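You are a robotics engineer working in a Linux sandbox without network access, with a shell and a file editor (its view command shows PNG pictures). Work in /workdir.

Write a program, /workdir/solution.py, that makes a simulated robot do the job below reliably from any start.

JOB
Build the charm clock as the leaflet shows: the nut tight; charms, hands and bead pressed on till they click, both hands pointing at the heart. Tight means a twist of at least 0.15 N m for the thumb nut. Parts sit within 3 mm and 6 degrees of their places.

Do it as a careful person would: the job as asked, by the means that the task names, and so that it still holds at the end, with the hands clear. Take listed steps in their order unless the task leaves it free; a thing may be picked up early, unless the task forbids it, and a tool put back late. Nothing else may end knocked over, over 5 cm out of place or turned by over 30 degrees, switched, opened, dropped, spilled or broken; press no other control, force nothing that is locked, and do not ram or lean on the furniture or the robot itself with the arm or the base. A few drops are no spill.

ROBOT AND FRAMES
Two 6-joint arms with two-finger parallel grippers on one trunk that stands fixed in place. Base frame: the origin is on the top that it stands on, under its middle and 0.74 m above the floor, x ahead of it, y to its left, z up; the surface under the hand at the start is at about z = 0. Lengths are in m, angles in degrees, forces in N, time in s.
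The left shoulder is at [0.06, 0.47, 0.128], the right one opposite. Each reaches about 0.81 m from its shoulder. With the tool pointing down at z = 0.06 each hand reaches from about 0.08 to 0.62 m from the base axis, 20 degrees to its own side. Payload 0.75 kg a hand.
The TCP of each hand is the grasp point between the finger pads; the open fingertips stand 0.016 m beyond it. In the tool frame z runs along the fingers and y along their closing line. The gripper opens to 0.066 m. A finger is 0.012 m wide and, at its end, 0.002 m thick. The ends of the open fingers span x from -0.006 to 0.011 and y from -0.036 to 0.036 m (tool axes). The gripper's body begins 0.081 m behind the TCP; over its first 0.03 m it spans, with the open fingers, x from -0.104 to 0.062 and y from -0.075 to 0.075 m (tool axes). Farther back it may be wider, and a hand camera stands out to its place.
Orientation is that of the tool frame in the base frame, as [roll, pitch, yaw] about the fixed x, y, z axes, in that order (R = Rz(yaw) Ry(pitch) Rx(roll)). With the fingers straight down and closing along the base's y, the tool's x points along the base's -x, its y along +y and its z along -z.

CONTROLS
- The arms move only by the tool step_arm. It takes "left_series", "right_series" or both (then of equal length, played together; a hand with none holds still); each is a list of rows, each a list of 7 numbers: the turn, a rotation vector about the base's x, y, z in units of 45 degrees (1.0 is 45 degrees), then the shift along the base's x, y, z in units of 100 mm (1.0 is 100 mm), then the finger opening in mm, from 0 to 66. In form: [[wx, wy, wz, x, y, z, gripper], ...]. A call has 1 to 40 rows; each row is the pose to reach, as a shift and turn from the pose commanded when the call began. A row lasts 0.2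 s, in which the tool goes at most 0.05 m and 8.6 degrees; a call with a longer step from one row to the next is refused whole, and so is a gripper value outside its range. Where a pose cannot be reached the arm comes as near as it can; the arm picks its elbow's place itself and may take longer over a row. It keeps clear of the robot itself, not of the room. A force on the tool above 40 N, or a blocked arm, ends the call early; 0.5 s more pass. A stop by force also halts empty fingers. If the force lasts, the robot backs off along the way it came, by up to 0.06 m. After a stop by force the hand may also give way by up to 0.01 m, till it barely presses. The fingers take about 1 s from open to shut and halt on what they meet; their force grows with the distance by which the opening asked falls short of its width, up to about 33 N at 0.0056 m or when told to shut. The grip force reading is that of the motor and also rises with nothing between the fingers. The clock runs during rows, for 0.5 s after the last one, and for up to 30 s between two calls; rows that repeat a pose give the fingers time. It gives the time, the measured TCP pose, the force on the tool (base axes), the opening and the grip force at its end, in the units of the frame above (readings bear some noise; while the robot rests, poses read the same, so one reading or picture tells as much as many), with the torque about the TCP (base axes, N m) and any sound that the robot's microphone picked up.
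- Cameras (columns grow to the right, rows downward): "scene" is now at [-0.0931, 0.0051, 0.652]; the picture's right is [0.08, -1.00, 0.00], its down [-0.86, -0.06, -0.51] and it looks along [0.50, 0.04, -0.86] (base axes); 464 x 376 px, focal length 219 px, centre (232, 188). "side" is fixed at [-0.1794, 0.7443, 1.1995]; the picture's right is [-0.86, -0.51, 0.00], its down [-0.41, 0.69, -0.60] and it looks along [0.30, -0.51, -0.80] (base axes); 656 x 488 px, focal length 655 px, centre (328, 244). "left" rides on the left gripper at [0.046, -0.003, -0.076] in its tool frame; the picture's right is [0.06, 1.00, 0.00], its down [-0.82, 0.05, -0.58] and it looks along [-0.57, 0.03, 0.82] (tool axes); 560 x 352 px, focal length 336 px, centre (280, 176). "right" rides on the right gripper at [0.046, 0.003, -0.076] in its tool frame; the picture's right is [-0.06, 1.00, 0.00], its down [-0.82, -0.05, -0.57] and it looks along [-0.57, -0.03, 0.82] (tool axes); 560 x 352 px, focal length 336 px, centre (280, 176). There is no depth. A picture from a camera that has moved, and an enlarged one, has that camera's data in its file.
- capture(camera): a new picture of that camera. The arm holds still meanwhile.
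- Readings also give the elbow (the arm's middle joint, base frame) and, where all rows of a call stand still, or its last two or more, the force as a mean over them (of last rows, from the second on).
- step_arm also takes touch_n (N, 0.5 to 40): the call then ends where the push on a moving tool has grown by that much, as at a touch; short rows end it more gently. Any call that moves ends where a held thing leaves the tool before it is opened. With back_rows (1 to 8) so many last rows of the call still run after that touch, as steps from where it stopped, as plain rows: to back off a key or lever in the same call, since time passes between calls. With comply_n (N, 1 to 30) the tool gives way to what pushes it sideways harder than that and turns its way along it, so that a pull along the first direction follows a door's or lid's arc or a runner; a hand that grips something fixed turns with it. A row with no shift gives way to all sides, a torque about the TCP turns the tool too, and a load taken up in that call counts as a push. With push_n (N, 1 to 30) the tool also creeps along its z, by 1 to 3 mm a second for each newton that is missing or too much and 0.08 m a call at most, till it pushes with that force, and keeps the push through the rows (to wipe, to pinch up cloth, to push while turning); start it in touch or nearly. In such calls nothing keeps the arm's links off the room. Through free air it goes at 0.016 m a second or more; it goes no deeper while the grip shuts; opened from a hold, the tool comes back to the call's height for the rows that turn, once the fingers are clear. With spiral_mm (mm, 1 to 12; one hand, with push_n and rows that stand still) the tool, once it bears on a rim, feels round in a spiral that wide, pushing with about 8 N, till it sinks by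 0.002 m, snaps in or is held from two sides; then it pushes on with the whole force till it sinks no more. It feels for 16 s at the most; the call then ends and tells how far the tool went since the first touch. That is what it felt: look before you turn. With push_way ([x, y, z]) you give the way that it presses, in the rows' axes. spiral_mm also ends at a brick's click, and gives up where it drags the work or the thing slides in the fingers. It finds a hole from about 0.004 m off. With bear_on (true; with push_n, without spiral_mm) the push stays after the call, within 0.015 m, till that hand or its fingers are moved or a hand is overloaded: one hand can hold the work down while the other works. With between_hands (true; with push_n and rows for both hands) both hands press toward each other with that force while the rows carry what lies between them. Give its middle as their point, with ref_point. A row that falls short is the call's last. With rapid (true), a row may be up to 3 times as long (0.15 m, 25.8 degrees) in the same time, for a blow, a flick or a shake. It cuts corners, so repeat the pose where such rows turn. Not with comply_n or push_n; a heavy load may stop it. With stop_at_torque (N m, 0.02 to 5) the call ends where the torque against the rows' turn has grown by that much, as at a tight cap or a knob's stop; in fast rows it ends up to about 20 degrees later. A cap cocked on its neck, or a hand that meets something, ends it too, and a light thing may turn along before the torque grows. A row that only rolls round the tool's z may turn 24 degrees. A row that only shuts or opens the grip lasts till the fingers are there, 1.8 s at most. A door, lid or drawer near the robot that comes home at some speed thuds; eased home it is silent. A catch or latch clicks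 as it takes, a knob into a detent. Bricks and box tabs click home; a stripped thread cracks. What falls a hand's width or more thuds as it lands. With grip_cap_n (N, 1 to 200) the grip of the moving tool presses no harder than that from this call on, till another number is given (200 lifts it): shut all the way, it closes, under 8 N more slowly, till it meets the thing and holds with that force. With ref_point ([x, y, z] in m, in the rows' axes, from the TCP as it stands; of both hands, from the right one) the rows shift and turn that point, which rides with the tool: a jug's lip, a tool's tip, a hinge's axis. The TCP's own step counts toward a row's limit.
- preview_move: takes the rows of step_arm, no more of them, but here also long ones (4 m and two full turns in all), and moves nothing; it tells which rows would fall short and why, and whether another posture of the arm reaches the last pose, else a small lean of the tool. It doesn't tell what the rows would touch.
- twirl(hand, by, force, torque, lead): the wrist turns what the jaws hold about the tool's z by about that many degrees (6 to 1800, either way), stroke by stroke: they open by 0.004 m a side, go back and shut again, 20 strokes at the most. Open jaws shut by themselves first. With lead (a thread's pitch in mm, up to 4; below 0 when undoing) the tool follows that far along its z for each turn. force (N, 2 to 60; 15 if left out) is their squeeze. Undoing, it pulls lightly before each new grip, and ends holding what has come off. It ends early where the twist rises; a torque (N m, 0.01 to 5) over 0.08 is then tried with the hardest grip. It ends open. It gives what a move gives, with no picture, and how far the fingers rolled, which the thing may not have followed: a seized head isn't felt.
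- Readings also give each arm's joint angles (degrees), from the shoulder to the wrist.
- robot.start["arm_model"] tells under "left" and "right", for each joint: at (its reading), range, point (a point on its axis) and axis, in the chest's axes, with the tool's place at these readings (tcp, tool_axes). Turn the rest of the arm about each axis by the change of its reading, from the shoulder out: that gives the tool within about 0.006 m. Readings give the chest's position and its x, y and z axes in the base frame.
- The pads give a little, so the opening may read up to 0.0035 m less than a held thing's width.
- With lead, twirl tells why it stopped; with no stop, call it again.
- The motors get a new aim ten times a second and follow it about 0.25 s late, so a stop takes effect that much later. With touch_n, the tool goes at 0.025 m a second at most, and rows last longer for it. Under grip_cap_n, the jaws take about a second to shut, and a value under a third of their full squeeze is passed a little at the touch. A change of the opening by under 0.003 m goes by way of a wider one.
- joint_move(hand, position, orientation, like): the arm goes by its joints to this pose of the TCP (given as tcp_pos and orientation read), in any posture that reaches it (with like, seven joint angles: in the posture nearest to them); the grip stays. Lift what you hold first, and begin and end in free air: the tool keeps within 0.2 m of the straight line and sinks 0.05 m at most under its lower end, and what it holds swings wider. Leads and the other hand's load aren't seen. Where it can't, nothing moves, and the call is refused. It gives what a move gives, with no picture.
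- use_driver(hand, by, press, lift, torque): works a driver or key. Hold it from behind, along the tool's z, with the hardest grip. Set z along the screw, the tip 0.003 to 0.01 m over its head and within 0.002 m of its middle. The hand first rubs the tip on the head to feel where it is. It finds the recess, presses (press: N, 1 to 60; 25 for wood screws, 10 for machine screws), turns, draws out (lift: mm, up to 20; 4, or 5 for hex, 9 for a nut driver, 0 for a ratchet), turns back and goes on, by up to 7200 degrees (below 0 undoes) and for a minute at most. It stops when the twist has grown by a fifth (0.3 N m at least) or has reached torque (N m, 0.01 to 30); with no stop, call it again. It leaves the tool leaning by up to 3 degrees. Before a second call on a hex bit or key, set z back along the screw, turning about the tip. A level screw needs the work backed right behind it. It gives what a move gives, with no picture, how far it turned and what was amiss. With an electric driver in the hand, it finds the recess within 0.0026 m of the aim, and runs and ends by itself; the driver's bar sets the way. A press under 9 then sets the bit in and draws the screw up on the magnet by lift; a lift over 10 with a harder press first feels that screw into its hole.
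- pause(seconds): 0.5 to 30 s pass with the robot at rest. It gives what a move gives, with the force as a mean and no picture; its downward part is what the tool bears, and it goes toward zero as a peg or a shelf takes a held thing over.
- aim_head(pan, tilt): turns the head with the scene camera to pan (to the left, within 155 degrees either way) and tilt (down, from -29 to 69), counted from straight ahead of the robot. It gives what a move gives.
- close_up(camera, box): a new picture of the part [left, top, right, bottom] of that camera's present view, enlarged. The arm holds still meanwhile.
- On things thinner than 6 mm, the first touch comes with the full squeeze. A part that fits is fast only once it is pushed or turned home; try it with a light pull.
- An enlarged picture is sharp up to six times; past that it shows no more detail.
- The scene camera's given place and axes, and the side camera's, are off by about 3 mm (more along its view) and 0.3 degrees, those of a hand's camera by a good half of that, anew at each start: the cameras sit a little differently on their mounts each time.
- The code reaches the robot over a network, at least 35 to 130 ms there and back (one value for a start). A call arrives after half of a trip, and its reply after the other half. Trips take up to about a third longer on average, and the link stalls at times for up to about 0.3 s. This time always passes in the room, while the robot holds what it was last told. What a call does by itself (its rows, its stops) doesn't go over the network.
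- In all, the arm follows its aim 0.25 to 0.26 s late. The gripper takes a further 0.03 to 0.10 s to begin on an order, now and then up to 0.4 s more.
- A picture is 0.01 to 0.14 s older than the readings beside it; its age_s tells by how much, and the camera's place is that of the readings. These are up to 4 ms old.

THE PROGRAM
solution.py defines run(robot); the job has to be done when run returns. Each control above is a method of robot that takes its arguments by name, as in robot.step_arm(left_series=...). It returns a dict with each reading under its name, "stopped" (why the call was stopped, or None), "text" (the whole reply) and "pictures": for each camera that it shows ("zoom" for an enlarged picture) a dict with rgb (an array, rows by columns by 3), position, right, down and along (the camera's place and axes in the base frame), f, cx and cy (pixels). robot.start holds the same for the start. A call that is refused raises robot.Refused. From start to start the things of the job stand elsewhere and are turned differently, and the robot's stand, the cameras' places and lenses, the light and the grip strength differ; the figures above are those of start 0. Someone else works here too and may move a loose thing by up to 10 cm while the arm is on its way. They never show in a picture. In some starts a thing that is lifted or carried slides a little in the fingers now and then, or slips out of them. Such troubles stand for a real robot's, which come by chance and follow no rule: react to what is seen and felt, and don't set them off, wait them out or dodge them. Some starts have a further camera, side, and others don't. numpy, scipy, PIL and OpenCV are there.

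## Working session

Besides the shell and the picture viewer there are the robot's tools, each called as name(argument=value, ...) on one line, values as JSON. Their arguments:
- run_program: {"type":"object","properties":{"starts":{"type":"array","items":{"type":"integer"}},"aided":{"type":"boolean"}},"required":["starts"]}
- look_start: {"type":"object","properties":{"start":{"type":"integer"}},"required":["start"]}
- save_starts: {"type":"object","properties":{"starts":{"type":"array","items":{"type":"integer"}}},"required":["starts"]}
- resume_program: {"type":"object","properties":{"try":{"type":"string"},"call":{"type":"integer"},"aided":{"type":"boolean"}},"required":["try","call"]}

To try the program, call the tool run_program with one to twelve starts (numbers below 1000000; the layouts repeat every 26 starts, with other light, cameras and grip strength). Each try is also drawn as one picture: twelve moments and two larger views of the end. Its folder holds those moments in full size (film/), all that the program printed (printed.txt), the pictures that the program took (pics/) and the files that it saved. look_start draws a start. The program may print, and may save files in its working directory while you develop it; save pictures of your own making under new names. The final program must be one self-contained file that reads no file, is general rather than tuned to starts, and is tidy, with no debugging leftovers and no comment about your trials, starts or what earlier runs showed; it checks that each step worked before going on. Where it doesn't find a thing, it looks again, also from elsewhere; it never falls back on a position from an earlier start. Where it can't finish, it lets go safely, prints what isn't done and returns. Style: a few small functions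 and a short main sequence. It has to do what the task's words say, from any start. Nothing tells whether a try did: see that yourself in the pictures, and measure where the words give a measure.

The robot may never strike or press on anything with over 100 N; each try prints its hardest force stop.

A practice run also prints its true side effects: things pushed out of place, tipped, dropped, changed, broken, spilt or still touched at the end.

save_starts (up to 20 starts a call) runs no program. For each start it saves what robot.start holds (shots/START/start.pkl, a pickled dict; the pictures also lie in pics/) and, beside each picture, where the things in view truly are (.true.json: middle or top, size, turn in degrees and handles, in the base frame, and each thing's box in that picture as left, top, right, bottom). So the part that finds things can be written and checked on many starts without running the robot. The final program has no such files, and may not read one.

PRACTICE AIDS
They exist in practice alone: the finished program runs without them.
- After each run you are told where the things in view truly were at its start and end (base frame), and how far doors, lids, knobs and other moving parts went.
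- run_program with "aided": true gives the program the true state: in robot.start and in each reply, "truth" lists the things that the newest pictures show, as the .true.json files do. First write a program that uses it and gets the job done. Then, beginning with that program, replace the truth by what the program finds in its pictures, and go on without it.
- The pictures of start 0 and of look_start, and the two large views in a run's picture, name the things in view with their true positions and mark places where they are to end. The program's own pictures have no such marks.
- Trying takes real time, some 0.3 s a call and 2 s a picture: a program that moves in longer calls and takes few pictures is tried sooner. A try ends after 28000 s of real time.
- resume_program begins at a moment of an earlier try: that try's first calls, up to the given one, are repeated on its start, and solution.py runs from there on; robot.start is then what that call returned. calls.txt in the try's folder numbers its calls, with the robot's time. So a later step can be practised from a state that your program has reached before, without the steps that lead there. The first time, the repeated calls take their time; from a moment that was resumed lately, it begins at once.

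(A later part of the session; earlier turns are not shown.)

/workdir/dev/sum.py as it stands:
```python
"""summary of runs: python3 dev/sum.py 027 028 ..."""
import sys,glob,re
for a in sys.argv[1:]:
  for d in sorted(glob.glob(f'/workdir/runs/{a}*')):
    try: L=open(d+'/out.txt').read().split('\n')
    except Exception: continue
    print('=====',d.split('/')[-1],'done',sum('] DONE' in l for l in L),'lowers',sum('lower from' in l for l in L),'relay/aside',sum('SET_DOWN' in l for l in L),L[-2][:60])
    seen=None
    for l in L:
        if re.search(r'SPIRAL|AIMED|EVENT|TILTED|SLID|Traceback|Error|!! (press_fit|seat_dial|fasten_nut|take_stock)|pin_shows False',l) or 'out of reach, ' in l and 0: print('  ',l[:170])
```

run_program(starts=[55,104], aided=true)

```text
start 55: the program ran to its end; ended at 339 s after 320 calls; force stops 0; side effects: none; picture: runs/034_start55/film.png
truly, at the start (base frame, m): clock case middle [0.205, -0.023, 0.037], turned -88.0 degrees; clock dial middle [0.343, 0.289, 0.02], turned 6.0 degrees; thumb nut middle [0.111, 0.172, 0.005], turned -151.0 degrees; flower charm middle [0.178, -0.199, 0.006], turned -17.0 degrees; star charm middle [0.18, -0.258, 0.006], turned -157.0 degrees; flower charm middle [0.099, -0.242, 0.006], turned 112.0 degrees; heart charm middle [0.172, -0.396, 0.006], turned 118.0 degrees; flower charm middle [0.255, -0.183, 0.006], turned 55.0 degrees; flower charm middle [0.261, -0.25, 0.006], turned -23.0 degrees; star charm middle [0.235, -0.31, 0.006], turned 84.0 degrees; flower charm middle [0.254, -0.367, 0.006], turned -180.0 degrees; flower charm middle [0.398, -0.172, 0.006], turned 125.0 degrees; star charm middle [0.316, -0.249, 0.006], turned 166.0 degrees; flower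 charm middle [0.396, -0.307, 0.006], turned -155.0 degrees; flower charm middle [0.299, -0.331, 0.006], turned -85.0 degrees; hour hand middle [0.17, 0.193, 0.005], turned -8.0 degrees
truly, at the end (base frame, m): clock case middle [0.203, -0.013, 0.037], turned -80.0 degrees; clock dial middle [0.203, -0.012, 0.032], turned -81.0 degrees; thumb nut middle [0.203, -0.013, 0.044], turned -146.0 degrees; flower charm middle [0.178, -0.199, 0.006], turned -17.0 degrees; star charm middle [0.18, -0.258, 0.006], turned -157.0 degrees; flower charm middle [0.099, -0.242, 0.006], turned 112.0 degrees; heart charm middle [0.172, -0.396, 0.006], turned 118.0 degrees; flower charm middle [0.255, -0.183, 0.006], turned 55.0 degrees; flower charm middle [0.261, -0.25, 0.006], turned -23.0 degrees; star charm middle [0.235, -0.31, 0.006], turned 84.0 degrees; flower charm middle [0.254, -0.367, 0.006], turned -180.0 degrees; flower charm middle [0.398, -0.172, 0.006], turned 125.0 degrees; star charm middle [0.316, -0.249, 0.006], turned 166.0 degrees; flower charm middle [0.396, -0.307, 0.006], turned -155.0 degrees; flower charm middle [0.299, -0.331, 0.006], turned -85.0 degrees; hour hand middle [0.221, -0.009, 0.055], turned -78.0 degrees
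The hour hand is 3 degrees off the heart.
The clock is built.

start 104: the program ran to its end; ended at 577 s after 786 calls; force stops 0; side effects: none; picture: runs/034_start104/film.png
truly, at the start (base frame, m): clock case middle [0.332, 0.007, 0.037], turned -88.0 degrees; clock dial middle [0.426, 0.399, 0.008], turned 109.0 degrees; thumb nut middle [0.11, 0.134, 0.005], turned 129.0 degrees; flower charm middle [0.274, -0.132, 0.006], turned -31.0 degrees; star charm middle [0.235, -0.249, 0.006], turned 113.0 degrees; flower charm middle [0.163, -0.308, 0.006], turned -154.0 degrees; heart charm middle [0.281, -0.312, 0.006], turned -57.0 degrees; flower charm middle [0.284, -0.19, 0.006], turned -45.0 degrees; flower charm middle [0.288, -0.255, 0.006], turned -20.0 degrees; star charm middle [0.364, -0.326, 0.006], turned 6.0 degrees; flower charm middle [0.29, -0.405, 0.006], turned 88.0 degrees; flower charm middle [0.344, -0.188, 0.006], turned -57.0 degrees; star charm middle [0.449, -0.269, 0.006], turned -176.0 degrees; flower charm middle [0.461, -0.342, 0.006], turned -176.0 degrees; flower charm middle [0.525, -0.309, 0.006], turned 111.0 degrees; hour hand middle [0.168, 0.091, 0.005], turned 10.0 degrees
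truly, at the end (base frame, m): clock case middle [0.33, 0.01, 0.037], turned -79.0 degrees; clock dial middle [0.33, 0.011, 0.032], turned -79.0 degrees; thumb nut middle [0.33, 0.01, 0.044], turned 140.0 degrees; flower charm middle [0.274, -0.132, 0.006], turned -31.0 degrees; star charm middle [0.235, -0.249, 0.006], turned 113.0 degrees; flower charm middle [0.163, -0.308, 0.006], turned -154.0 degrees; heart charm middle [0.281, -0.312, 0.006], turned -57.0 degrees; flower charm middle [0.284, -0.19, 0.006], turned -45.0 degrees; flower charm middle [0.288, -0.255, 0.006], turned -20.0 degrees; star charm middle [0.364, -0.326, 0.006], turned 6.0 degrees; flower charm middle [0.29, -0.405, 0.006], turned 88.0 degrees; flower charm middle [0.344, -0.188, 0.006], turned -57.0 degrees; star charm middle [0.449, -0.269, 0.006], turned -176.0 degrees; flower charm middle [0.461, -0.342, 0.006], turned -176.0 degrees; flower charm middle [0.525, -0.309, 0.006], turned 111.0 degrees; hour hand middle [0.348, 0.015, 0.054], turned -77.0 degrees
hour hand: no loose hour hand was found
hour hand: no loose hour hand was found
hour hand: no loose hour hand was found
hour hand: no loose hour hand was found
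hour hand: no loose hour hand was found
hour hand: no loose hour hand was found
hour hand: no loose hour hand was found
hour hand: no loose hour hand was found
Not done: hour hand, minute hand, bead
```

```bash
cd /workdir; python3 dev/sum.py 034 | cut -c1-150; sed -n '/STEP hour/,/DONE hour/p' runs/034_start104/out.txt | sed -n '/lowered/,$p' | cut -c1-130; grep -A14 -h 'lowered' runs/034_start104/out.txt | tail -1 >/dev/null
```

```text
===== 034_start104 done 3 lowers 3 relay/aside 0 [786|577s] END real 1206s
   [246|244s] EVENT pop None
   [249|245s] AIMED hour hand 1.4 share 0.85
   [320|294s] !! press_fit no loose hour hand was found
   [385|334s] !! press_fit no loose hour hand was found
   [450|375s] !! press_fit no loose hour hand was found
   [516|415s] !! press_fit no loose hour hand was found
   [584|455s] !! press_fit no loose hour hand was found
   [650|496s] !! press_fit no loose hour hand was found
   [718|536s] !! press_fit no loose hour hand was found
   [786|577s] !! press_fit no loose hour hand was found
===== 034_start55 done 5 lowers 5 relay/aside 0 [320|339s] END real 656s
   [222|226s] EVENT pop None
   [242|240s] AIMED hour hand 3.3 share 0.88
   [265|266s] SPIRAL snap it sank and bears again, or is held from two sides; the comm
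   [280|278s] EVENT pop None
   [288|283s] AIMED minute hand -1.3 share 0.96
   [314|331s] SPIRAL snap  it sank and bears again, or is held from two sides; the com
[231|233s]  lowered to [ 0.3 -0.2  0.2] [-0.4 -0.2 -8.7] F4
[232|234s]    l cmd[0.0 0.0 0.0]0° got[ 0.3  0.3 -0.6] z71.1 F[ 1.6 -1.8 -0.1] Tz-0.06 w21.6 
[232|234s]  release roll -103.6
[233|234s]  clock [330.3  12.7   2.9] y9.0 t0.0 d [0.2 0.5 0.1] lean [ 2.9 -0.8  0.0] share 0.98
[235|236s]    l cmd[0.0 0.0 0.0]0° got[ 0.1  0.0 -0.3] z71.0 F[ 0.9 -0.6  1.3] Tz0.06 w15.0 
[236|237s]    l cmd[-0.0  0.4  0.0]8° got[-0.1  0.3 -0.1] z70.9 F[ 0.8 -1.2  4.2] Tz0.10 w14.9 
[237|238s]    l cmd[0.0 0.0 0.0]0° got[-0.2  0.1 -1.1] z69.8 F[ 2.2 -4.1  0.5] Tz0.00 w21.9 
[237|238s]  release roll -112.5
[238|238s]  clock [329.9  12.5   2.9] y8.9 t0.0 d [-0.4 -0.1  0.0] lean [ 2.9 -0.8  0.0] share 0.98
[240|240s]    l cmd[0.0 0.0 0.0]0° got[-0.2  1.1 -0.3] z69.7 F[-0.9  0.1 -0.8] Tz-0.02 w14.8 
[241|241s]    l cmd[ 0.2  0.5 -0.0]9° got[ 0.3  0.3 -0.1] z69.6 F[-1.6  1.9  0.5] Tz0.05 w13.9 
[242|242s]    l cmd[0.0 0.0 0.0]0° got[-0.5 -0.3  0.1] z69.7 F[-0.7  1.0 -0.6] Tz0.01 w21.2 
[242|242s]  release roll -121.2
[243|242s]  clock [329.5  13.4   3.0] y8.8 t0.0 d [-0.4  0.8  0.1] lean [ 2.9 -0.8  0.0] share 0.96
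[245|243s]    l cmd[0.0 0.0 0.0]0° got[ 0.7  0.4 -0.6] z69.7 F[ 1.0 -1.9  2.7] Tz-0.04 w14.3 
[246|244s] EVENT pop None
[246|244s]    l cmd[ 0.1  0.4 -0.0]9° got[0.1 0.1 1.6] z71.3 F[-2.3  4.4  0.5] Tz0.01 w13.9 pop
[247|245s]    l cmd[0.0 0.0 0.0]0° got[ 0.3 -0.4 -0.4] z70.9 F[-0.9  0.8 -0.7] Tz0.02 w21.3 
[247|245s]  release roll -129.9
[248|245s]  clock [329.6  13.2   2.7] y8.8 t0.0 d [ 0.1 -0.2 -0.3] lean [ 2.8 -0.8  0.0] share 0.98
[249|245s] AIMED hour hand 1.4 share 0.85
[249|245s]  release roll -129.9
[250|247s]    l cmd[ 0.0  0.0 40.0]0° got[ 0.1  1.2 29.1] z100.3 F[-1.2  0.4 -1.3] Tz0.02 w21.3 
[250|247s] DONE hour hand
[255|253s] STEP hour hand real 475s
[303|272s]    r cmd[-116.3  137.7  -81.0]43° got[-114.9  139.1  -80.6] z200.4 F[1.3 0.9 1.3] Tz-0.05 w65.9 
[305|274s]    r cmd[189.9  12.5  -0.5]18° got[184.1  11.4  -4.9] z195.6 F[-3.1 -1.1 -1.2] Tz-0.01 w65.9 
[307|277s]    r cmd[ 17.5 234.2   4.3]23° got[ 19.3 233.8   2.8] z198.5 F[-3.6 -2.7 -1.7] Tz0.02 w65.9 
[309|278s]    r cmd[-215.9   -9.6    1.7]23° got[-213.1   -8.3    1.5] z199.8 F[0.5 3.5 0.9] Tz0.07 w65.9 
[311|282s]    r cmd[ 124.5 -374.2   80.4]70° got[ 120.8 -373.9   84.9] z284.5 F[-2.2  0.1 -2.6] Tz0.02 w65.9 
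[312|284s]    l cmd[-119.5 -133.5  -97.0]43° got[-118.6 -134.4  -95.0] z202.0 F[ 0.7 -1.3  0.9] Tz0.00 w65.7 
[314|286s]    l cmd[190.5 -12.7  -2.0]18° got[184.7 -11.3  -5.6] z196.4 F[-3.0  1.1 -0.7] Tz0.01 w65.7 
[316|288s]    l cmd[  16.9 -235.3    3.6]23° got[  18.8 -236.2    1.7] z198.1 F[-3.5  3.5 -1.9] Tz0.02 w65.7 
[318|290s]    l cmd[-216.2   11.2    1.7]23° got[-214.5   10.0   -1.1] z197.2 F[ 1.1 -3.5  0.0] Tz0.00 w65.7 
[320|294s]    l cmd[126.0 374.2  82.9]70° got[123.2 375.2  88.2] z285.3 F[-2.0 -1.2 -2.0] Tz0.02 w65.7 
[320|294s] !! survey no loose hour hand was found
[320|294s] !! press_fit no loose hour hand was found
[320|294s] TAKE_STOCK clicks 0 done 2
[323|295s] find_clock [331.5  11.7   0.0] y10.8 t0.0 leaflet [540.0 -40.0   0.0] y-2.0 t0.0
[323|295s] STEP hour hand real 571s
[368|313s]    r cmd[-115.0  136.6  -86.3]43° got[-113.2  136.5  -84.7] z201.6 F[ 1.1 -0.1  1.7] Tz0.00 w65.9 
[370|315s]    r cmd[189.7  13.7  -1.6]18° got[184.1  12.4  -6.5] z195.1 F[-2.4 -1.6 -1.7] Tz0.02 w65.9 
[372|317s]    r cmd[ 16.7 234.8   4.9]23° got[ 17.5 235.8   2.3] z197.4 F[-3.5 -3.5 -3.2] Tz-0.03 w65.9 
[374|319s]    r cmd[-215.0  -11.3    2.7]23° got[-211.6   -9.9    2.0] z199.3 F[1.6 3.9 2.3] Tz0.01 w65.9 
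[376|322s]    r cmd[ 124.0 -374.1   81.3]70° got[ 121.0 -373.4   86.6] z285.3 F[-2.6  0.1 -2.3] Tz-0.01 w65.9 
[377|324s]    l cmd[-115.5 -138.1  -87.5]43° got[-113.1 -139.3  -86.0] z201.5 F[ 0.6 -1.0  0.4] Tz-0.01 w65.7 
[379|327s]    l cmd[189.1 -12.2  -1.1]18° got[184.4 -11.6  -4.8] z196.3 F[-2.0  1.0 -1.3] Tz0.01 w65.7 
[381|329s]    l cmd[  15.7 -233.8    3.6]23° got[  16.3 -231.2    0.8] z197.2 F[-3.8  3.2 -1.9] Tz0.02 w65.7 
[383|331s]    l cmd[-214.9    7.5    2.5]22° got[-213.1    4.6    0.7] z198.2 F[ 2.0 -3.2  1.0] Tz-0.02 w65.7 
[385|334s]    l cmd[125.9 375.9  81.6]70° got[123.0 374.7  86.2] z284.6 F[-1.5 -0.4 -2.3] Tz0.00 w65.7 
[385|334s] !! survey no loose hour hand was found
[385|334s] !! press_fit no loose hour hand was found
[385|334s] TAKE_STOCK clicks 0 done 2
[388|336s] find_clock [331.5  11.6   0.0] y10.8 t0.0 leaflet [540.0 -40.0   0.0] y-2.0 t0.0
[388|336s] STEP hour hand real 659s
[433|353s]    r cmd[-115.3  136.6  -87.0]43° got[-112.9  136.2  -85.1] z201.9 F[1.8 1.3 1.1] Tz-0.01 w65.9 
[435|355s]    r cmd[189.0  14.2  -1.8]18° got[183.5  14.0  -7.0] z194.8 F[-3.3 -0.7 -2.6] Tz0.01 w65.9 
[437|358s]    r cmd[ 16.8 233.6   5.0]23° got[ 18.9 231.3   4.2] z199.2 F[-1.2 -2.3 -0.3] Tz-0.03 w65.9 
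[439|360s]    r cmd[-216.4   -7.8    0.9]22° got[-214.3   -4.1   -1.8] z197.3 F[1.7 3.7 0.0] Tz0.01 w65.9 
[441|362s]    r cmd[ 125.3 -376.0   83.2]70° got[ 122.7 -374.3   88.5] z285.3 F[-2.3  0.5 -2.1] Tz0.02 w65.9 
[442|365s]    l cmd[-115.8 -136.7  -86.0]43° got[-113.9 -137.9  -83.6] z202.4 F[ 1.0 -1.1  1.2] Tz0.02 w65.7 
[444|367s]    l cmd[189.4 -12.4  -2.6]18° got[185.1 -10.3  -8.0] z194.6 F[-1.8  0.6 -1.2] Tz-0.02 w65.7 
[446|370s]    l cmd[  16.0 -235.9    5.3]23° got[  18.0 -236.1    3.8] z198.5 F[-3.2  3.0 -1.2] Tz0.00 w65.7 
[448|372s]    l cmd[-216.6   10.9    1.2]22° got[-213.7    9.8    0.6] z199.4 F[ 0.9 -3.3  0.9] Tz0.01 w65.7 
[450|375s]    l cmd[125.0 374.5  80.5]70° got[121.1 374.4  83.3] z282.8 F[-1.7  0.7 -3.4] Tz0.04 w65.7 
[450|375s] !! survey no loose hour hand was found
[450|375s] !! press_fit no loose hour hand was found
[450|375s] TAKE_STOCK clicks 0 done 2
[453|376s] find_clock [331.4  11.7   0.0] y10.8 t0.0 leaflet [540.0 -40.0   0.0] y-2.0 t0.0
[453|376s] STEP hour hand real 741s
[499|394s]    r cmd[-115.9  136.2  -86.7]43° got[-115.0  136.4  -84.5] z202.2 F[2.7 1.0 0.8] Tz0.02 w65.9 
[501|396s]    r cmd[190.4  13.3  -1.6]18° got[185.1  12.2  -5.2] z196.4 F[-1.9 -1.2 -1.3] Tz-0.04 w65.9 
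[503|398s]    r cmd[ 16.7 234.9   3.6]23° got[ 18.8 233.4   0.2] z196.6 F[-3.2 -3.2 -2.2] Tz0.00 w65.9 
[505|400s]    r cmd[-216.3   -8.6    3.3]22° got[-214.7   -6.2    3.2] z199.9 F[1.9 3.9 2.2] Tz0.01 w65.9 
[507|403s]    r cmd[ 125.7 -375.4   80.3]70° got[ 122.1 -374.3   84.7] z284.4 F[-2.4  0.0 -3.2] Tz0.03 w65.9 
[508|405s]    l cmd[-114.2 -137.6  -84.2]43° got[-112.7 -138.8  -81.3] z202.9 F[ 0.9 -0.8  1.0] Tz-0.02 w65.7 
[510|407s]    l cmd[189.8 -12.6  -3.0]18° got[183.9 -10.9  -8.1] z194.9 F[-1.1 -0.3 -1.7] Tz-0.05 w65.7 
[512|410s]    l cmd[  17.4 -235.3    5.1]23° got[  20.5 -236.3    3.1] z198.0 F[-3.4  3.4 -2.1] Tz-0.01 w65.7 
[514|412s]    l cmd[-217.1   11.1    1.7]22° got[-214.7   10.0   -0.2] z198.1 F[ 2.5 -3.6  1.5] Tz-0.01 w65.7 
[516|415s]    l cmd[125.4 374.2  82.1]70° got[123.1 374.2  87.7] z285.6 F[-2.7  0.4 -1.8] Tz0.02 w65.7 
[516|415s] !! survey no loose hour hand was found
[516|415s] !! press_fit no loose hour hand was found
[516|415s] TAKE_STOCK clicks 0 done 2
[519|416s] find_clock [331.4  11.7   0.0] y10.9 t0.0 leaflet [540.0 -40.0   0.0] y-2.0 t0.0
[519|416s] STEP hour hand real 832s
[567|434s]    r cmd[-115.1  136.3  -85.8]43° got[-112.6  136.2  -83.8] z202.0 F[1.0 0.9 0.6] Tz0.00 w65.9 
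[569|436s]    r cmd[188.8  13.9  -1.4]18° got[184.0  14.4  -5.5] z195.9 F[-2.3 -0.5 -1.9] Tz-0.01 w65.9 
[571|438s]    r cmd[ 16.6 232.8   4.1]23° got[ 17.7 230.2   1.7] z197.6 F[-2.5 -3.2 -1.3] Tz-0.01 w65.9 
[573|440s]    r cmd[-215.7   -7.8    2.0]23° got[-212.5   -3.2    0.3] z198.3 F[1.8 3.9 0.4] Tz0.00 w65.9 
[575|444s]    r cmd[ 124.1 -377.5   81.7]70° got[ 120.3 -378.5   86.6] z284.9 F[-1.6  0.1 -2.7] Tz0.05 w65.9 
[576|446s]    l cmd[-115.7 -137.1  -87.5]43° got[-113.7 -138.7  -87.1] z200.4 F[ 1.4 -0.2  1.4] Tz-0.01 w65.7 
[578|448s]    l cmd[189.3 -11.7  -0.5]18° got[184.1  -9.8  -5.2] z195.3 F[-2.5  1.1 -1.5] Tz0.00 w65.7 
[580|450s]    l cmd[  16.7 -235.7    4.9]23° got[  19.0 -235.3    5.0] z200.1 F[-3.6  4.0 -2.1] Tz-0.01 w65.7 
[582|452s]    l cmd[-216.6   10.0   -0.4]22° got[-215.2    8.0   -3.8] z196.6 F[ 1.2 -4.3  0.3] Tz-0.02 w65.7 
[584|455s]    l cmd[126.4 375.2  83.6]70° got[123.8 376.3  89.3] z285.7 F[-1.7 -0.6 -1.2] Tz0.02 w65.7 
[584|455s] !! survey no loose hour hand was found
[584|455s] !! press_fit no loose hour hand was found
[584|455s] TAKE_STOCK clicks 0 done 2
[587|457s] find_clock [331.4  11.6   0.0] y10.8 t0.0 leaflet [540.0 -40.0   0.0] y-2.0 t0.0
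[587|457s] STEP hour hand real 926s
[633|475s]    r cmd[-114.6  138.0  -86.1]43° got[-112.1  138.1  -84.3] z201.8 F[2.1 1.0 0.8] Tz-0.02 w65.9 
[635|477s]    r cmd[189.0  13.7  -1.6]18° got[183.6  12.0  -5.9] z195.7 F[-2.3 -1.0 -1.3] Tz-0.02 w65.9 
[637|479s]    r cmd[ 16.7 235.1   4.2]23° got[ 16.8 235.3   1.9] z197.7 F[-2.9 -3.9 -1.6] Tz-0.03 w65.9 
[639|481s]    r cmd[-214.2   -9.9    2.2]23° got[-210.5   -6.9    1.3] z199.1 F[2.2 3.1 1.2] Tz0.00 w65.9 
[641|484s]    r cmd[ 123.6 -376.0   81.3]70° got[ 120.0 -376.5   86.2] z284.9 F[-1.3  0.3 -2.9] Tz-0.03 w65.9 
[642|486s]    l cmd[-115.7 -138.2  -87.3]43° got[-113.8 -140.3  -86.3] z201.0 F[ 1.8 -1.0  1.0] Tz0.02 w65.7 
[644|489s]    l cmd[189.7 -11.3  -1.3]18° got[185.0  -9.7  -5.9] z195.4 F[-2.1  1.0 -2.1] Tz0.01 w65.7 
[646|491s]    l cmd[  16.2 -235.2    4.5]23° got[  18.4 -234.9    2.0] z197.5 F[-3.9  3.5 -2.2] Tz-0.01 w65.7 
[648|493s]    l cmd[-216.5   10.2    2.0]22° got[-214.7    9.7    0.7] z198.7 F[ 1.4 -4.2  1.5] Tz-0.01 w65.7 
[650|496s]    l cmd[125.8 373.7  81.2]70° got[123.1 373.1  86.0] z284.8 F[-2.3  0.4 -2.2] Tz0.03 w65.7 
[650|496s] !! survey no loose hour hand was found
[650|496s] !! press_fit no loose hour hand was found
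[650|496s] TAKE_STOCK clicks 0 done 2
[653|498s] find_clock [331.4  11.7   0.0] y10.9 t0.0 leaflet [540.0 -40.0   0.0] y-2.0 t0.0
[653|498s] STEP hour hand real 1018s
[701|515s]    r cmd[-114.8  138.1  -86.3]43° got[-112.6  138.7  -85.2] z201.1 F[2.3 0.8 1.3] Tz0.03 w65.9 
[703|518s]    r cmd[189.3  12.8  -1.1]18° got[183.0  12.4  -4.5] z196.6 F[-2.0 -1.2 -1.0] Tz0.00 w65.9 
[705|520s]    r cmd[ 17.7 234.0   3.5]23° got[ 19.4 232.0   1.3] z197.8 F[-3.3 -3.0 -2.0] Tz-0.04 w65.9 
[707|521s]    r cmd[-216.0   -8.3    2.3]23° got[-212.5   -5.7   -0.1] z197.6 F[1.4 3.0 0.9] Tz0.05 w65.9 
[709|524s]    r cmd[ 124.0 -375.5   82.7]70° got[ 120.5 -374.2   88.0] z285.3 F[-1.1 -1.2 -2.1] Tz-0.02 w65.9 
[710|527s]    l cmd[-115.6 -136.5  -86.4]43° got[-113.9 -137.7  -84.8] z201.6 F[ 1.5 -1.6  0.4] Tz-0.02 w65.7 
[712|529s]    l cmd[189.5 -12.5  -1.6]18° got[183.0  -9.8  -6.5] z195.1 F[-2.5  1.8 -0.4] Tz-0.01 w65.7 
[714|531s]    l cmd[  17.7 -236.0    4.7]23° got[  19.5 -235.6    2.6] z197.9 F[-3.0  2.9 -1.8] Tz0.00 w65.7 
[716|533s]    l cmd[-216.1    9.9    2.0]22° got[-213.3    7.9   -0.9] z197.1 F[ 2.2 -4.1  1.7] Tz0.00 w65.7 
[718|536s]    l cmd[125.2 375.0  82.8]70° got[122.3 374.4  89.1] z286.3 F[-3.5 -1.3 -2.2] Tz-0.01 w65.7 
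[718|536s] !! survey no loose hour hand was found
[718|536s] !! press_fit no loose hour hand was found
[718|536s] TAKE_STOCK clicks 0 done 2
[721|538s] find_clock [331.4  11.7   0.0] y10.8 t0.0 leaflet [540.0 -40.0   0.0] y-2.0 t0.0
[721|538s] STEP hour hand real 1115s
[769|556s]    r cmd[-114.8  135.5  -87.3]43° got[-112.9  135.5  -85.7] z201.6 F[1.3 1.7 1.3] Tz0.01 w65.9 
[771|558s]    r cmd[189.5  13.7  -1.4]18° got[184.7  12.5  -5.9] z195.5 F[-2.3 -0.4 -1.2] Tz0.01 w65.9 
[773|560s]    r cmd[ 16.4 234.9   4.4]23° got[ 17.3 233.7   2.6] z198.2 F[-2.6 -2.9 -1.4] Tz-0.03 w65.9 
[775|562s]    r cmd[-215.3   -9.1    1.7]22° got[-213.5   -5.4    0.3] z198.6 F[0.7 3.1 0.9] Tz0.02 w65.9 
[777|565s]    r cmd[ 125.7 -376.6   81.6]70° got[ 124.9 -376.6   86.9] z285.3 F[-2.5 -0.1 -2.3] Tz-0.05 w65.9 
[778|567s]    l cmd[-115.4 -136.3  -87.6]43° got[-113.9 -136.6  -86.9] z200.7 F[ 1.3 -0.6  0.9] Tz0.04 w65.7 
[780|570s]    l cmd[189.8 -13.3  -1.0]18° got[185.9 -12.2  -4.9] z196.1 F[-2.1  1.1 -1.1] Tz0.00 w65.7 
[782|572s]    l cmd[  14.9 -234.2    3.9]23° got[  16.4 -232.9    0.7] z196.8 F[-3.7  2.9 -0.7] Tz0.00 w65.7 
[784|574s]    l cmd[-215.6    9.2    3.0]22° got[-213.5    6.8    2.6] z199.6 F[ 0.7 -3.6  1.2] Tz0.03 w65.7 
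[786|577s]    l cmd[125.6 375.7  80.3]70° got[122.1 376.9  86.2] z285.9 F[-2.4  0.0 -1.5] Tz-0.02 w65.7 
[786|577s] !! survey no loose hour hand was found
[786|577s] !! press_fit no loose hour hand was found
[786|577s] END real 1206s
```

```bash
cd /workdir && wc -l src/*.py && cat src/h_steps.py
```

```text
   85 src/a_geometry.py
  110 src/b_models.py
  193 src/c_vision.py
  141 src/d_finding.py
  216 src/e_robot.py
  118 src/f_planning.py
  176 src/g_bench.py
  325 src/h_steps.py
   88 src/i_main.py
 1452 total


# ---------------------------------------------------------------- taking and putting

def sight(view, kind, T, reach, depth=3 * MM):
    """The pose of a part that lies still within reach of T, and about that depth above or below it."""
    model, period = MODELS[kind], LOOKS[kind][3]
    if kind == "dial":
        T, _ = max((slide(view, model, nudged(T, degrees=a * UP), reach) for a in (-6, -3, 0, 3, 6)), key=lambda f: f[1])
        T, share = fit([view], model, T, 0.005, [0.02, 0.02, 0.02, 5, 5, 5])
    else:
        yaws = range(0, period if period and reach > 0.01 else 1, 12)
        starts = sorted((slide(view, model, T @ level(0, 0, 0, wrap(a, period or 1)), reach) for a in yaws), key=lambda f: -f[1])
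        T, share = max((fit([view], model, pose(S[:3, :3], view.on_level(view.project(S[:3, 3]), T[2, 3])), 0.003,
                            [0.01, 0.01, depth, 1, 1, 10 if period else 0.01]) for S, _ in starts[:3]), key=lambda f: f[1])
        share *= resemblance(view, kind, T, strict=False) > 0.5
    if share < 0.55:
        raise Trouble(f"the {kind} is not where it was")
    return T


def get_around(arm, plan, T):
    """Lowers the open fingers around the part at T, correcting by the camera. Gives the part's pose."""
    arm.settle(nudged(T @ plan.grip, 0.015 * UP), within=2 * MM, above=5 * MM, below=8 * MM, tries=2)
    depth = 3 * MM
    for attempt in range(6):
        ground = min(carry(arm.tool, finger.rings[1])[:, 2].min() for finger in fingers(arm.width)) - T[2, 3]
        if arm.push > 4.5 and 0 < ground < 10 * MM and plan.kind != "dial":
            T, depth = nudged(T, ground * UP), 0.1 * MM
        T = sight(arm.look(), plan.kind, T, 0.005, depth)
        shift, turned = gap(T @ plan.grip, arm.tool)
        front, side, _ = np.abs(shift * [1, 1, 0] @ arm.tool[:3, :3]) / MM
        if front < 1.5 + attempt / 4 and side < 2 and -shift[2] / MM < 1.5 + attempt / 2 and norm(turned) < 4 and arm.push < 8:
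            return T
        if arm.push > 4.5:
            arm.rise(0.018)
        arm.settle(T @ plan.grip)
    raise Trouble(f"the fingers did not get around the {plan.kind}")


def pick_up(bench, plan):
    """Takes the part as planned; or, if it lies turned another way, notes that and leaves it. Tells which."""
    arm, kind, grasp = plan.arm, plan.kind, plan.part @ plan.grip
    bench.use(arm)
    bench.travel(arm, nudged(grasp, 0.036 * UP + 0.006 * grasp[:3, 0] * [1, 1, 0]), opening=plan.width + 14 * MM)
    T = sight(arm.look(), kind, plan.part, 0.022)
    if norm(gap(T, plan.part)[1]) > 15:
        plan.part[:] = level(*T[:2, 3], plan.part[2, 3], yaw_of(T))
        return False
    T = get_around(arm, plan, T)
    held = inv(arm.tool) @ T
    arm.grip(0)
    if not -5 * MM < arm.width - plan.width < 2 * MM:
        raise Trouble(f"the {kind} is not between the fingers")
    arm.load = plan
    arm.held = arm.taken = nudged(held, (0, inv(plan.grip)[1, 3] - held[1, 3], 0))
    bench.loose[kind] = [T for T in bench.loose[kind] if T is not plan.part]
    return True


def see_held(arm, view):
    """Finds where the part now sits between the fingers."""
    kind, taken = arm.load.kind, arm.tool @ arm.taken
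    if arm.width < 8 * MM:
        raise Trouble(f"the {kind} slipped out")
    model, spin = MODELS[kind], bool(LOOKS[kind][3])
    found = [fit([view], model, arm.tool @ arm.held, 0.0015, [0.002, 0.002, 0.0005, 0.7, 0.7, 0.01 + 5 * spin], taken)]
    if found[0][1] < 0.7:
        pads = arm.tool @ level(3 * MM, 0, 12.6 * MM)
        starts = [slide(view, model, pads @ pose(turn([0, pivot, 0])) @ inv(pads) @ taken @ level(0, 0, 0, yaw), 0.006)
                  for pivot in range(-80, 81, 20) for yaw in (0, -18, 18, 36, -36)[:1 + 4 * spin]]
        found += [fit([view], model, T, 0.002, [0.003, 0.003, 0.003, 8, 8, 0.01 + 8 * spin])
                  for T, _ in sorted(starts, key=lambda f: -f[1])[:5]]
        found += [fit([view], model, slide(view, model, taken, 0.006)[0], 0.002, [0.003, 0.003, 0.001, 0.7, 0.7, 0.01 + 8 * spin])]
    T, share = max(found, key=lambda f: f[1] - min(tilt_of(inv(taken) @ f[0]) / 50, 0.25))
    if share > 0.5:
        arm.held = inv(arm.tool) @ T
    if share <= 0.5 or norm(gap(T, taken)[1]) > 15:
        raise Trouble(f"the {kind} has turned between the fingers")
    view.blockers += [(solid, T) for solid in model]
    view.mask = None


def lower(arm, T, force):
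    """Lowers the held part toward T until it clicks or bears with that force."""
    for _ in range(25):
        shift, turned = gap(arm.holding_at(T), arm.tool)
        step = np.r_[shift[:2] * 0.6 * (arm.push < 6), -3.5 * MM]
        if not arm.move(nudged(arm.tool, step)) or arm.push > force or shift[2] > 4 * MM:
            return


def line_up(bench, arm, place):
    """Takes the held part to just above the tip of its peg or of the spindle."""
    tip = 6 * MM if norm(place[:2, 3]) > 0.01 else 74 * MM - place[2, 3]
    bench.travel(arm, arm.holding_at(bench.clock @ place, max(tip + 0.03, 0.05)))
    view, clicks = arm.look(), bench.link.clicks
    see_held(arm, view)
    bench.see_clock(arm, view, 0.012)
    for attempt in range(4):
        arm.settle(arm.holding_at(bench.clock @ place, tip + 5 * MM), above=3 * MM, below=4 * MM)
        if bench.link.clicks != clicks:
            return
        view = arm.look()
        see_held(arm, view)
        bench.follow_clock(view)
        shift, turned = gap(bench.clock @ place, arm.tool @ arm.held)
        if -shift[2] < tip + 11 * MM and norm(shift[:2]) < 1.8 * MM and norm(turned) < 3:
            return


def set_down(bench, arm, T):
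    kind = arm.load.kind
    bench.travel(arm, arm.holding_at(T, 0.02))
    lower(arm, T, 5)
    bench.loose.setdefault(kind, []).append(level(*(arm.tool @ arm.held)[:2, 3], T[2, 3], yaw_of(T)))
    arm.let_go()


def reachable(bench, arm, T, room):
    """Whether the arm gets down to T, with that much room toward the robot's own body."""
    body = min((arm.shoulder, np.zeros(3)), key=lambda point: norm(point[:2] - T[:2, 3]))
    inward = (body - T[:3, 3]) * [1, 1, 0]
    return arm.can_reach(*bench.route(arm, nudged(T, 0.036 * UP)), nudged(T, room * (inward / norm(inward) - 0.5 * UP)))


def all_plans(bench, kind, parts, goal):
    obstacles = bench.obstacles()
    return sorted((plan for part in parts for arm in bench.arms for plan in plans(arm, kind, part, goal, obstacles, bench.leaflet)
                   if plan.cost < HOPELESS), key=lambda plan: plan.cost)


def first_feasible(bench, candidates, room):
    known = {}
    for plan in candidates:
        arm, ends = plan.arm, (plan.part @ plan.grip, plan.goal @ level(0, 0, 0, plan.spin) @ plan.grip)
        keys = [(arm.side, *T.round(4).flat) for T in ends]
        for key, T in zip(keys, ends):
            if key not in known and all(known.get(other, True) for other in keys):
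                bench.park(*(other for other in bench.arms if other is not arm))
                known[key] = reachable(bench, arm, T, room)
        if all(known.get(key) for key in keys):
            return plan


def relay_plan(bench, kind, goal, room):
    """The first leg of a way by a free spot, where the part is gripped anew. Its cost is that of both legs."""
    part = min(bench.loose[kind], key=lambda T: norm(T[:2, 3] - goal[:2, 3]))
    spot, candidates = bench.free_spot(kind, [bench.nearest_arm(T) for T in (part, goal)], goal), []
    for yaw in range(0, LOOKS[kind][3] or 1, 45):
        stop = spot @ level(0, 0, 0, yaw)
        for onward in all_plans(bench, kind, [stop], goal)[:1]:
            candidates += [replace(plan, cost=plan.cost + onward.cost + DETOUR) for plan in all_plans(bench, kind, [part], stop)]
    return first_feasible(bench, sorted(candidates, key=lambda plan: plan.cost), room)


def best_plan(bench, kind, goal):
    for room in (10 * MM, 2 * MM):
        found = [first_feasible(bench, all_plans(bench, kind, bench.loose[kind], goal), room)]
        if kind != "dial" and (found[0] is None or found[0].cost > 2 * DETOUR):
            found.append(relay_plan(bench, kind, goal, room))
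        if any(found):
            return min(filter(None, found), key=lambda plan: plan.cost)
    raise Trouble(f"the {kind} is out of reach")


def fetch(bench, kind, goal):
    """Picks up a part of that kind, with a grip that also suits its goal. Gives the arm."""
    if not bench.loose.get(kind):
        bench.survey(kind)
    for _ in range(4):
        plan = best_plan(bench, kind, goal)
        if pick_up(bench, plan):
            if plan.goal is goal:
                return plan.arm
            set_down(bench, plan.arm, plan.goal @ level(0, 0, 0, plan.spin))
    raise Trouble(f"no good grip on the {kind} was found")


# ---------------------------------------------------------------- the steps

def watch_dial(bench, arm):
    """Finds where the dial sits between the fingers, by the head camera."""
    body = prism("", box(-104, 66, -78, 78), [(-200, 1), (-60, 1)], spacing=50)
    T = arm.tool @ arm.held
    view = bench.head.look(T[:3, 3], 0.3, [(solid, arm.tool) for solid in (body, *fingers(arm.width))])
    arm.held = inv(arm.tool) @ sight(view, "dial", T, 0.015)


def pin_shows(bench, dial):
    """Whether the case's pin stands in the dial's notch."""
    pin, *beside = (carry(dial, np.c_[polar(np.arange(93, 98) * MM, a), np.full(5, 7 * MM)]) for a in (0, 6, -6))
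    view = bench.head.look(pin[2], 0.1)
    return min(contrast(view, "brass", pin, side).mean() for side in beside) > 0.2


def seat_dial(bench, step):
    bench.loose = {"dial": [bench.find_big("dial", 0.004)]}
    origin, seat = bench.loose["dial"][0], bench.clock @ step.place
    arm = fetch(bench, "dial", seat)
    bench.travel(arm, arm.holding_at(seat, 0.075))
    for height, within in ((0.057, 3 * MM), (0.056, 1.0 * MM), (0.014, 1.5 * MM)):
        for attempt in range(4):
            watch_dial(bench, arm)
            shift, turned = gap(seat, arm.tool @ arm.held)
            if norm(shift[:2]) < within and norm(turned) < 0.8 and -shift[2] < height + 4 * MM:
                break
            arm.settle(arm.holding_at(seat, height), within=0.7 * MM, above=2 * MM, slant=0.5)
    lower(arm, seat, 10)
    arm.unload()
    nearest = bench.nearest_arm(seat)
    if nearest.distance(seat) > 0.56:
        toward = (nearest.shoulder - seat[:3, 3]) * [1, 1, 0] / nearest.distance(seat)
        arm.move(nudged(arm.tool, toward * min(nearest.distance(seat) - 0.55, 0.04)), step=0.008)
    arm.let_go()
    bench.park()
    dial = bench.find_big("dial", 0.024)
    bench.clock = level(*dial[:2, 3], 0, yaw_of(dial))
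    if not pin_shows(bench, dial):
        bench.loose = {"dial": [dial]}
        set_down(bench, fetch(bench, "dial", origin), origin)
        raise Trouble("the notch missed the pin")


def start_nut(bench, step):
    arm = fetch(bench, step.kind, bench.clock @ step.place)
    place = step.place @ level(0, 0, 0, arm.load.spin)
    line_up(bench, arm, place)
    lower(arm, bench.clock @ place, 7)
    if gap(bench.clock @ place, arm.tool @ arm.held)[0][2] < -14 * MM:
        raise Trouble("the nut did not go down the spindle")
    arm.let_go()
    bench.nut_started = True


def round_nut(bench, arm):
    """Sets the open fingers round the nut, on its axis and clear of the dial's boss, with the wrist wound back."""
    lowest, highest = 42.5 * MM, max(51.5 - bench.strokes, 47) * MM
    arm.twirl(arm.roll(arm.tool) - 162)
    for attempt in range(8):
        bench.see_clock(arm, arm.look(), 0.01)
        goal = pose(pointing(arm.azimuth(arm.tool) + 162), carry(bench.clock, (highest + 15.6 * MM) * UP)) @ level(-MM, 0)
        shift, turned = gap(goal, arm.tool)
        if norm(shift[:2]) < (2 + attempt / 5) * MM and 0 < shift[2] < highest - lowest and norm(turned[:2]) < 1.5:
            return
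        arm.settle(nudged(goal, -2 * MM * UP), within=1.5 * MM, above=2 * MM, below=highest - lowest - 2 * MM, slant=1.0)
    raise Trouble("the fingers did not get round the nut")


def bear_down(arm):
    """Presses the clock to the table, so that it does not turn along. Tells how far the command sank."""
    for depth in (6, 9, 12, 15):
        arm.move(nudged(arm.tool, -(6 if depth == 6 else 3) * MM * UP))
        if arm.push > 9:
            break
    return depth * MM


def stroke(arm):
    """Turns the gripped nut as far as the wrist goes or the nut lets it, and opens. Tells the twist that it took."""
    depth, twist = bear_down(arm), 0.0
    if not arm.twirl(324, stop_at_torque=0.1):
        depth = bear_down(arm)
        for _ in range(5):
            if twist < 0.32 and arm.roll(arm.tool) > -166:
                arm.twirl(5)
                twist = max(twist, arm.twist)
    arm.move(nudged(arm.tool, 6 * MM * UP))
    arm.move(nudged(arm.tool, (depth - 3 * MM) * UP), opening=0.046)
    return twist


def fasten_nut(bench, step):
    """Runs the nut down its thread, stroke by stroke, until the twist is well over 0.15 N m."""
    if not bench.nut_started:
        start_nut(bench, step)
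    arm = min(bench.arms, key=lambda arm: max(arm.distance(bench.clock), 0.53) + 0.001 * (arm.tool[2, 3] > 0.2))
    bench.use(arm)
    above = nudged(bench.clock @ pose(pointing(0)), 0.095 * UP)
    bench.travel(arm, pose(pointing(arm.azimuth(above) + arm.roll(arm.tool)), above[:3, 3]), opening=0.046)
    for _ in range(12):
        round_nut(bench, arm)
        arm.grip(0)
        bench.strokes += 1
        if not 0.018 < arm.width < 0.026:
            raise Trouble("the nut is not between the fingers")
        if stroke(arm) >= 0.24:
            return arm.rise(0.04)
    raise Trouble("the nut did not get tight")


def aim_hand(bench, arm, step):
    """Turns a hand that has clicked on until it points at the heart."""
    for _ in range(5):
        arm.release()
        view = arm.look()
        view.blockers += [(solid, arm.tool @ arm.held) for solid in MODELS[step.kind]]
        bench.see_clock(arm, view, 0.008)
        place = bench.clock @ step.place
        view, model = arm.look(), MODELS[step.kind]
        T, _ = max((slide(view, model, place @ level(0, 0, 0, a), 0.001) for a in range(-20, 21, 4)), key=lambda f: f[1])
        off = yaw_of(inv(place) @ fit([view], model, T, 0.002, [0.001, 0.001, 0.0002, 0.1, 0.1, 5])[0])
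        if abs(off) < 2.5:
            return
        arm.grip(0)
        arm.move(place @ level(0, 0, 0, -off) @ inv(place) @ arm.tool)
    print(f"The {step.kind} is {off:.0f} degrees off the heart.")


def press_fit(bench, step):
    """Presses a charm, a hand or the bead on until it clicks."""
    arm, clicks = fetch(bench, step.kind, bench.clock @ step.place), bench.link.clicks
    place = step.place @ level(0, 0, 0, arm.load.spin)
    for _ in range(3):
        line_up(bench, arm, place)
        if bench.link.clicks == clicks:
            lower(arm, bench.clock @ place, 7)
        if bench.link.clicks == clicks:
            arm.feel_in()
        if bench.link.clicks > clicks:
            if "hand" in step.kind:
                aim_hand(bench, arm, step)
            return arm.let_go()
        arm.unload()
    raise Trouble(f"the {step.name} did not click")
```

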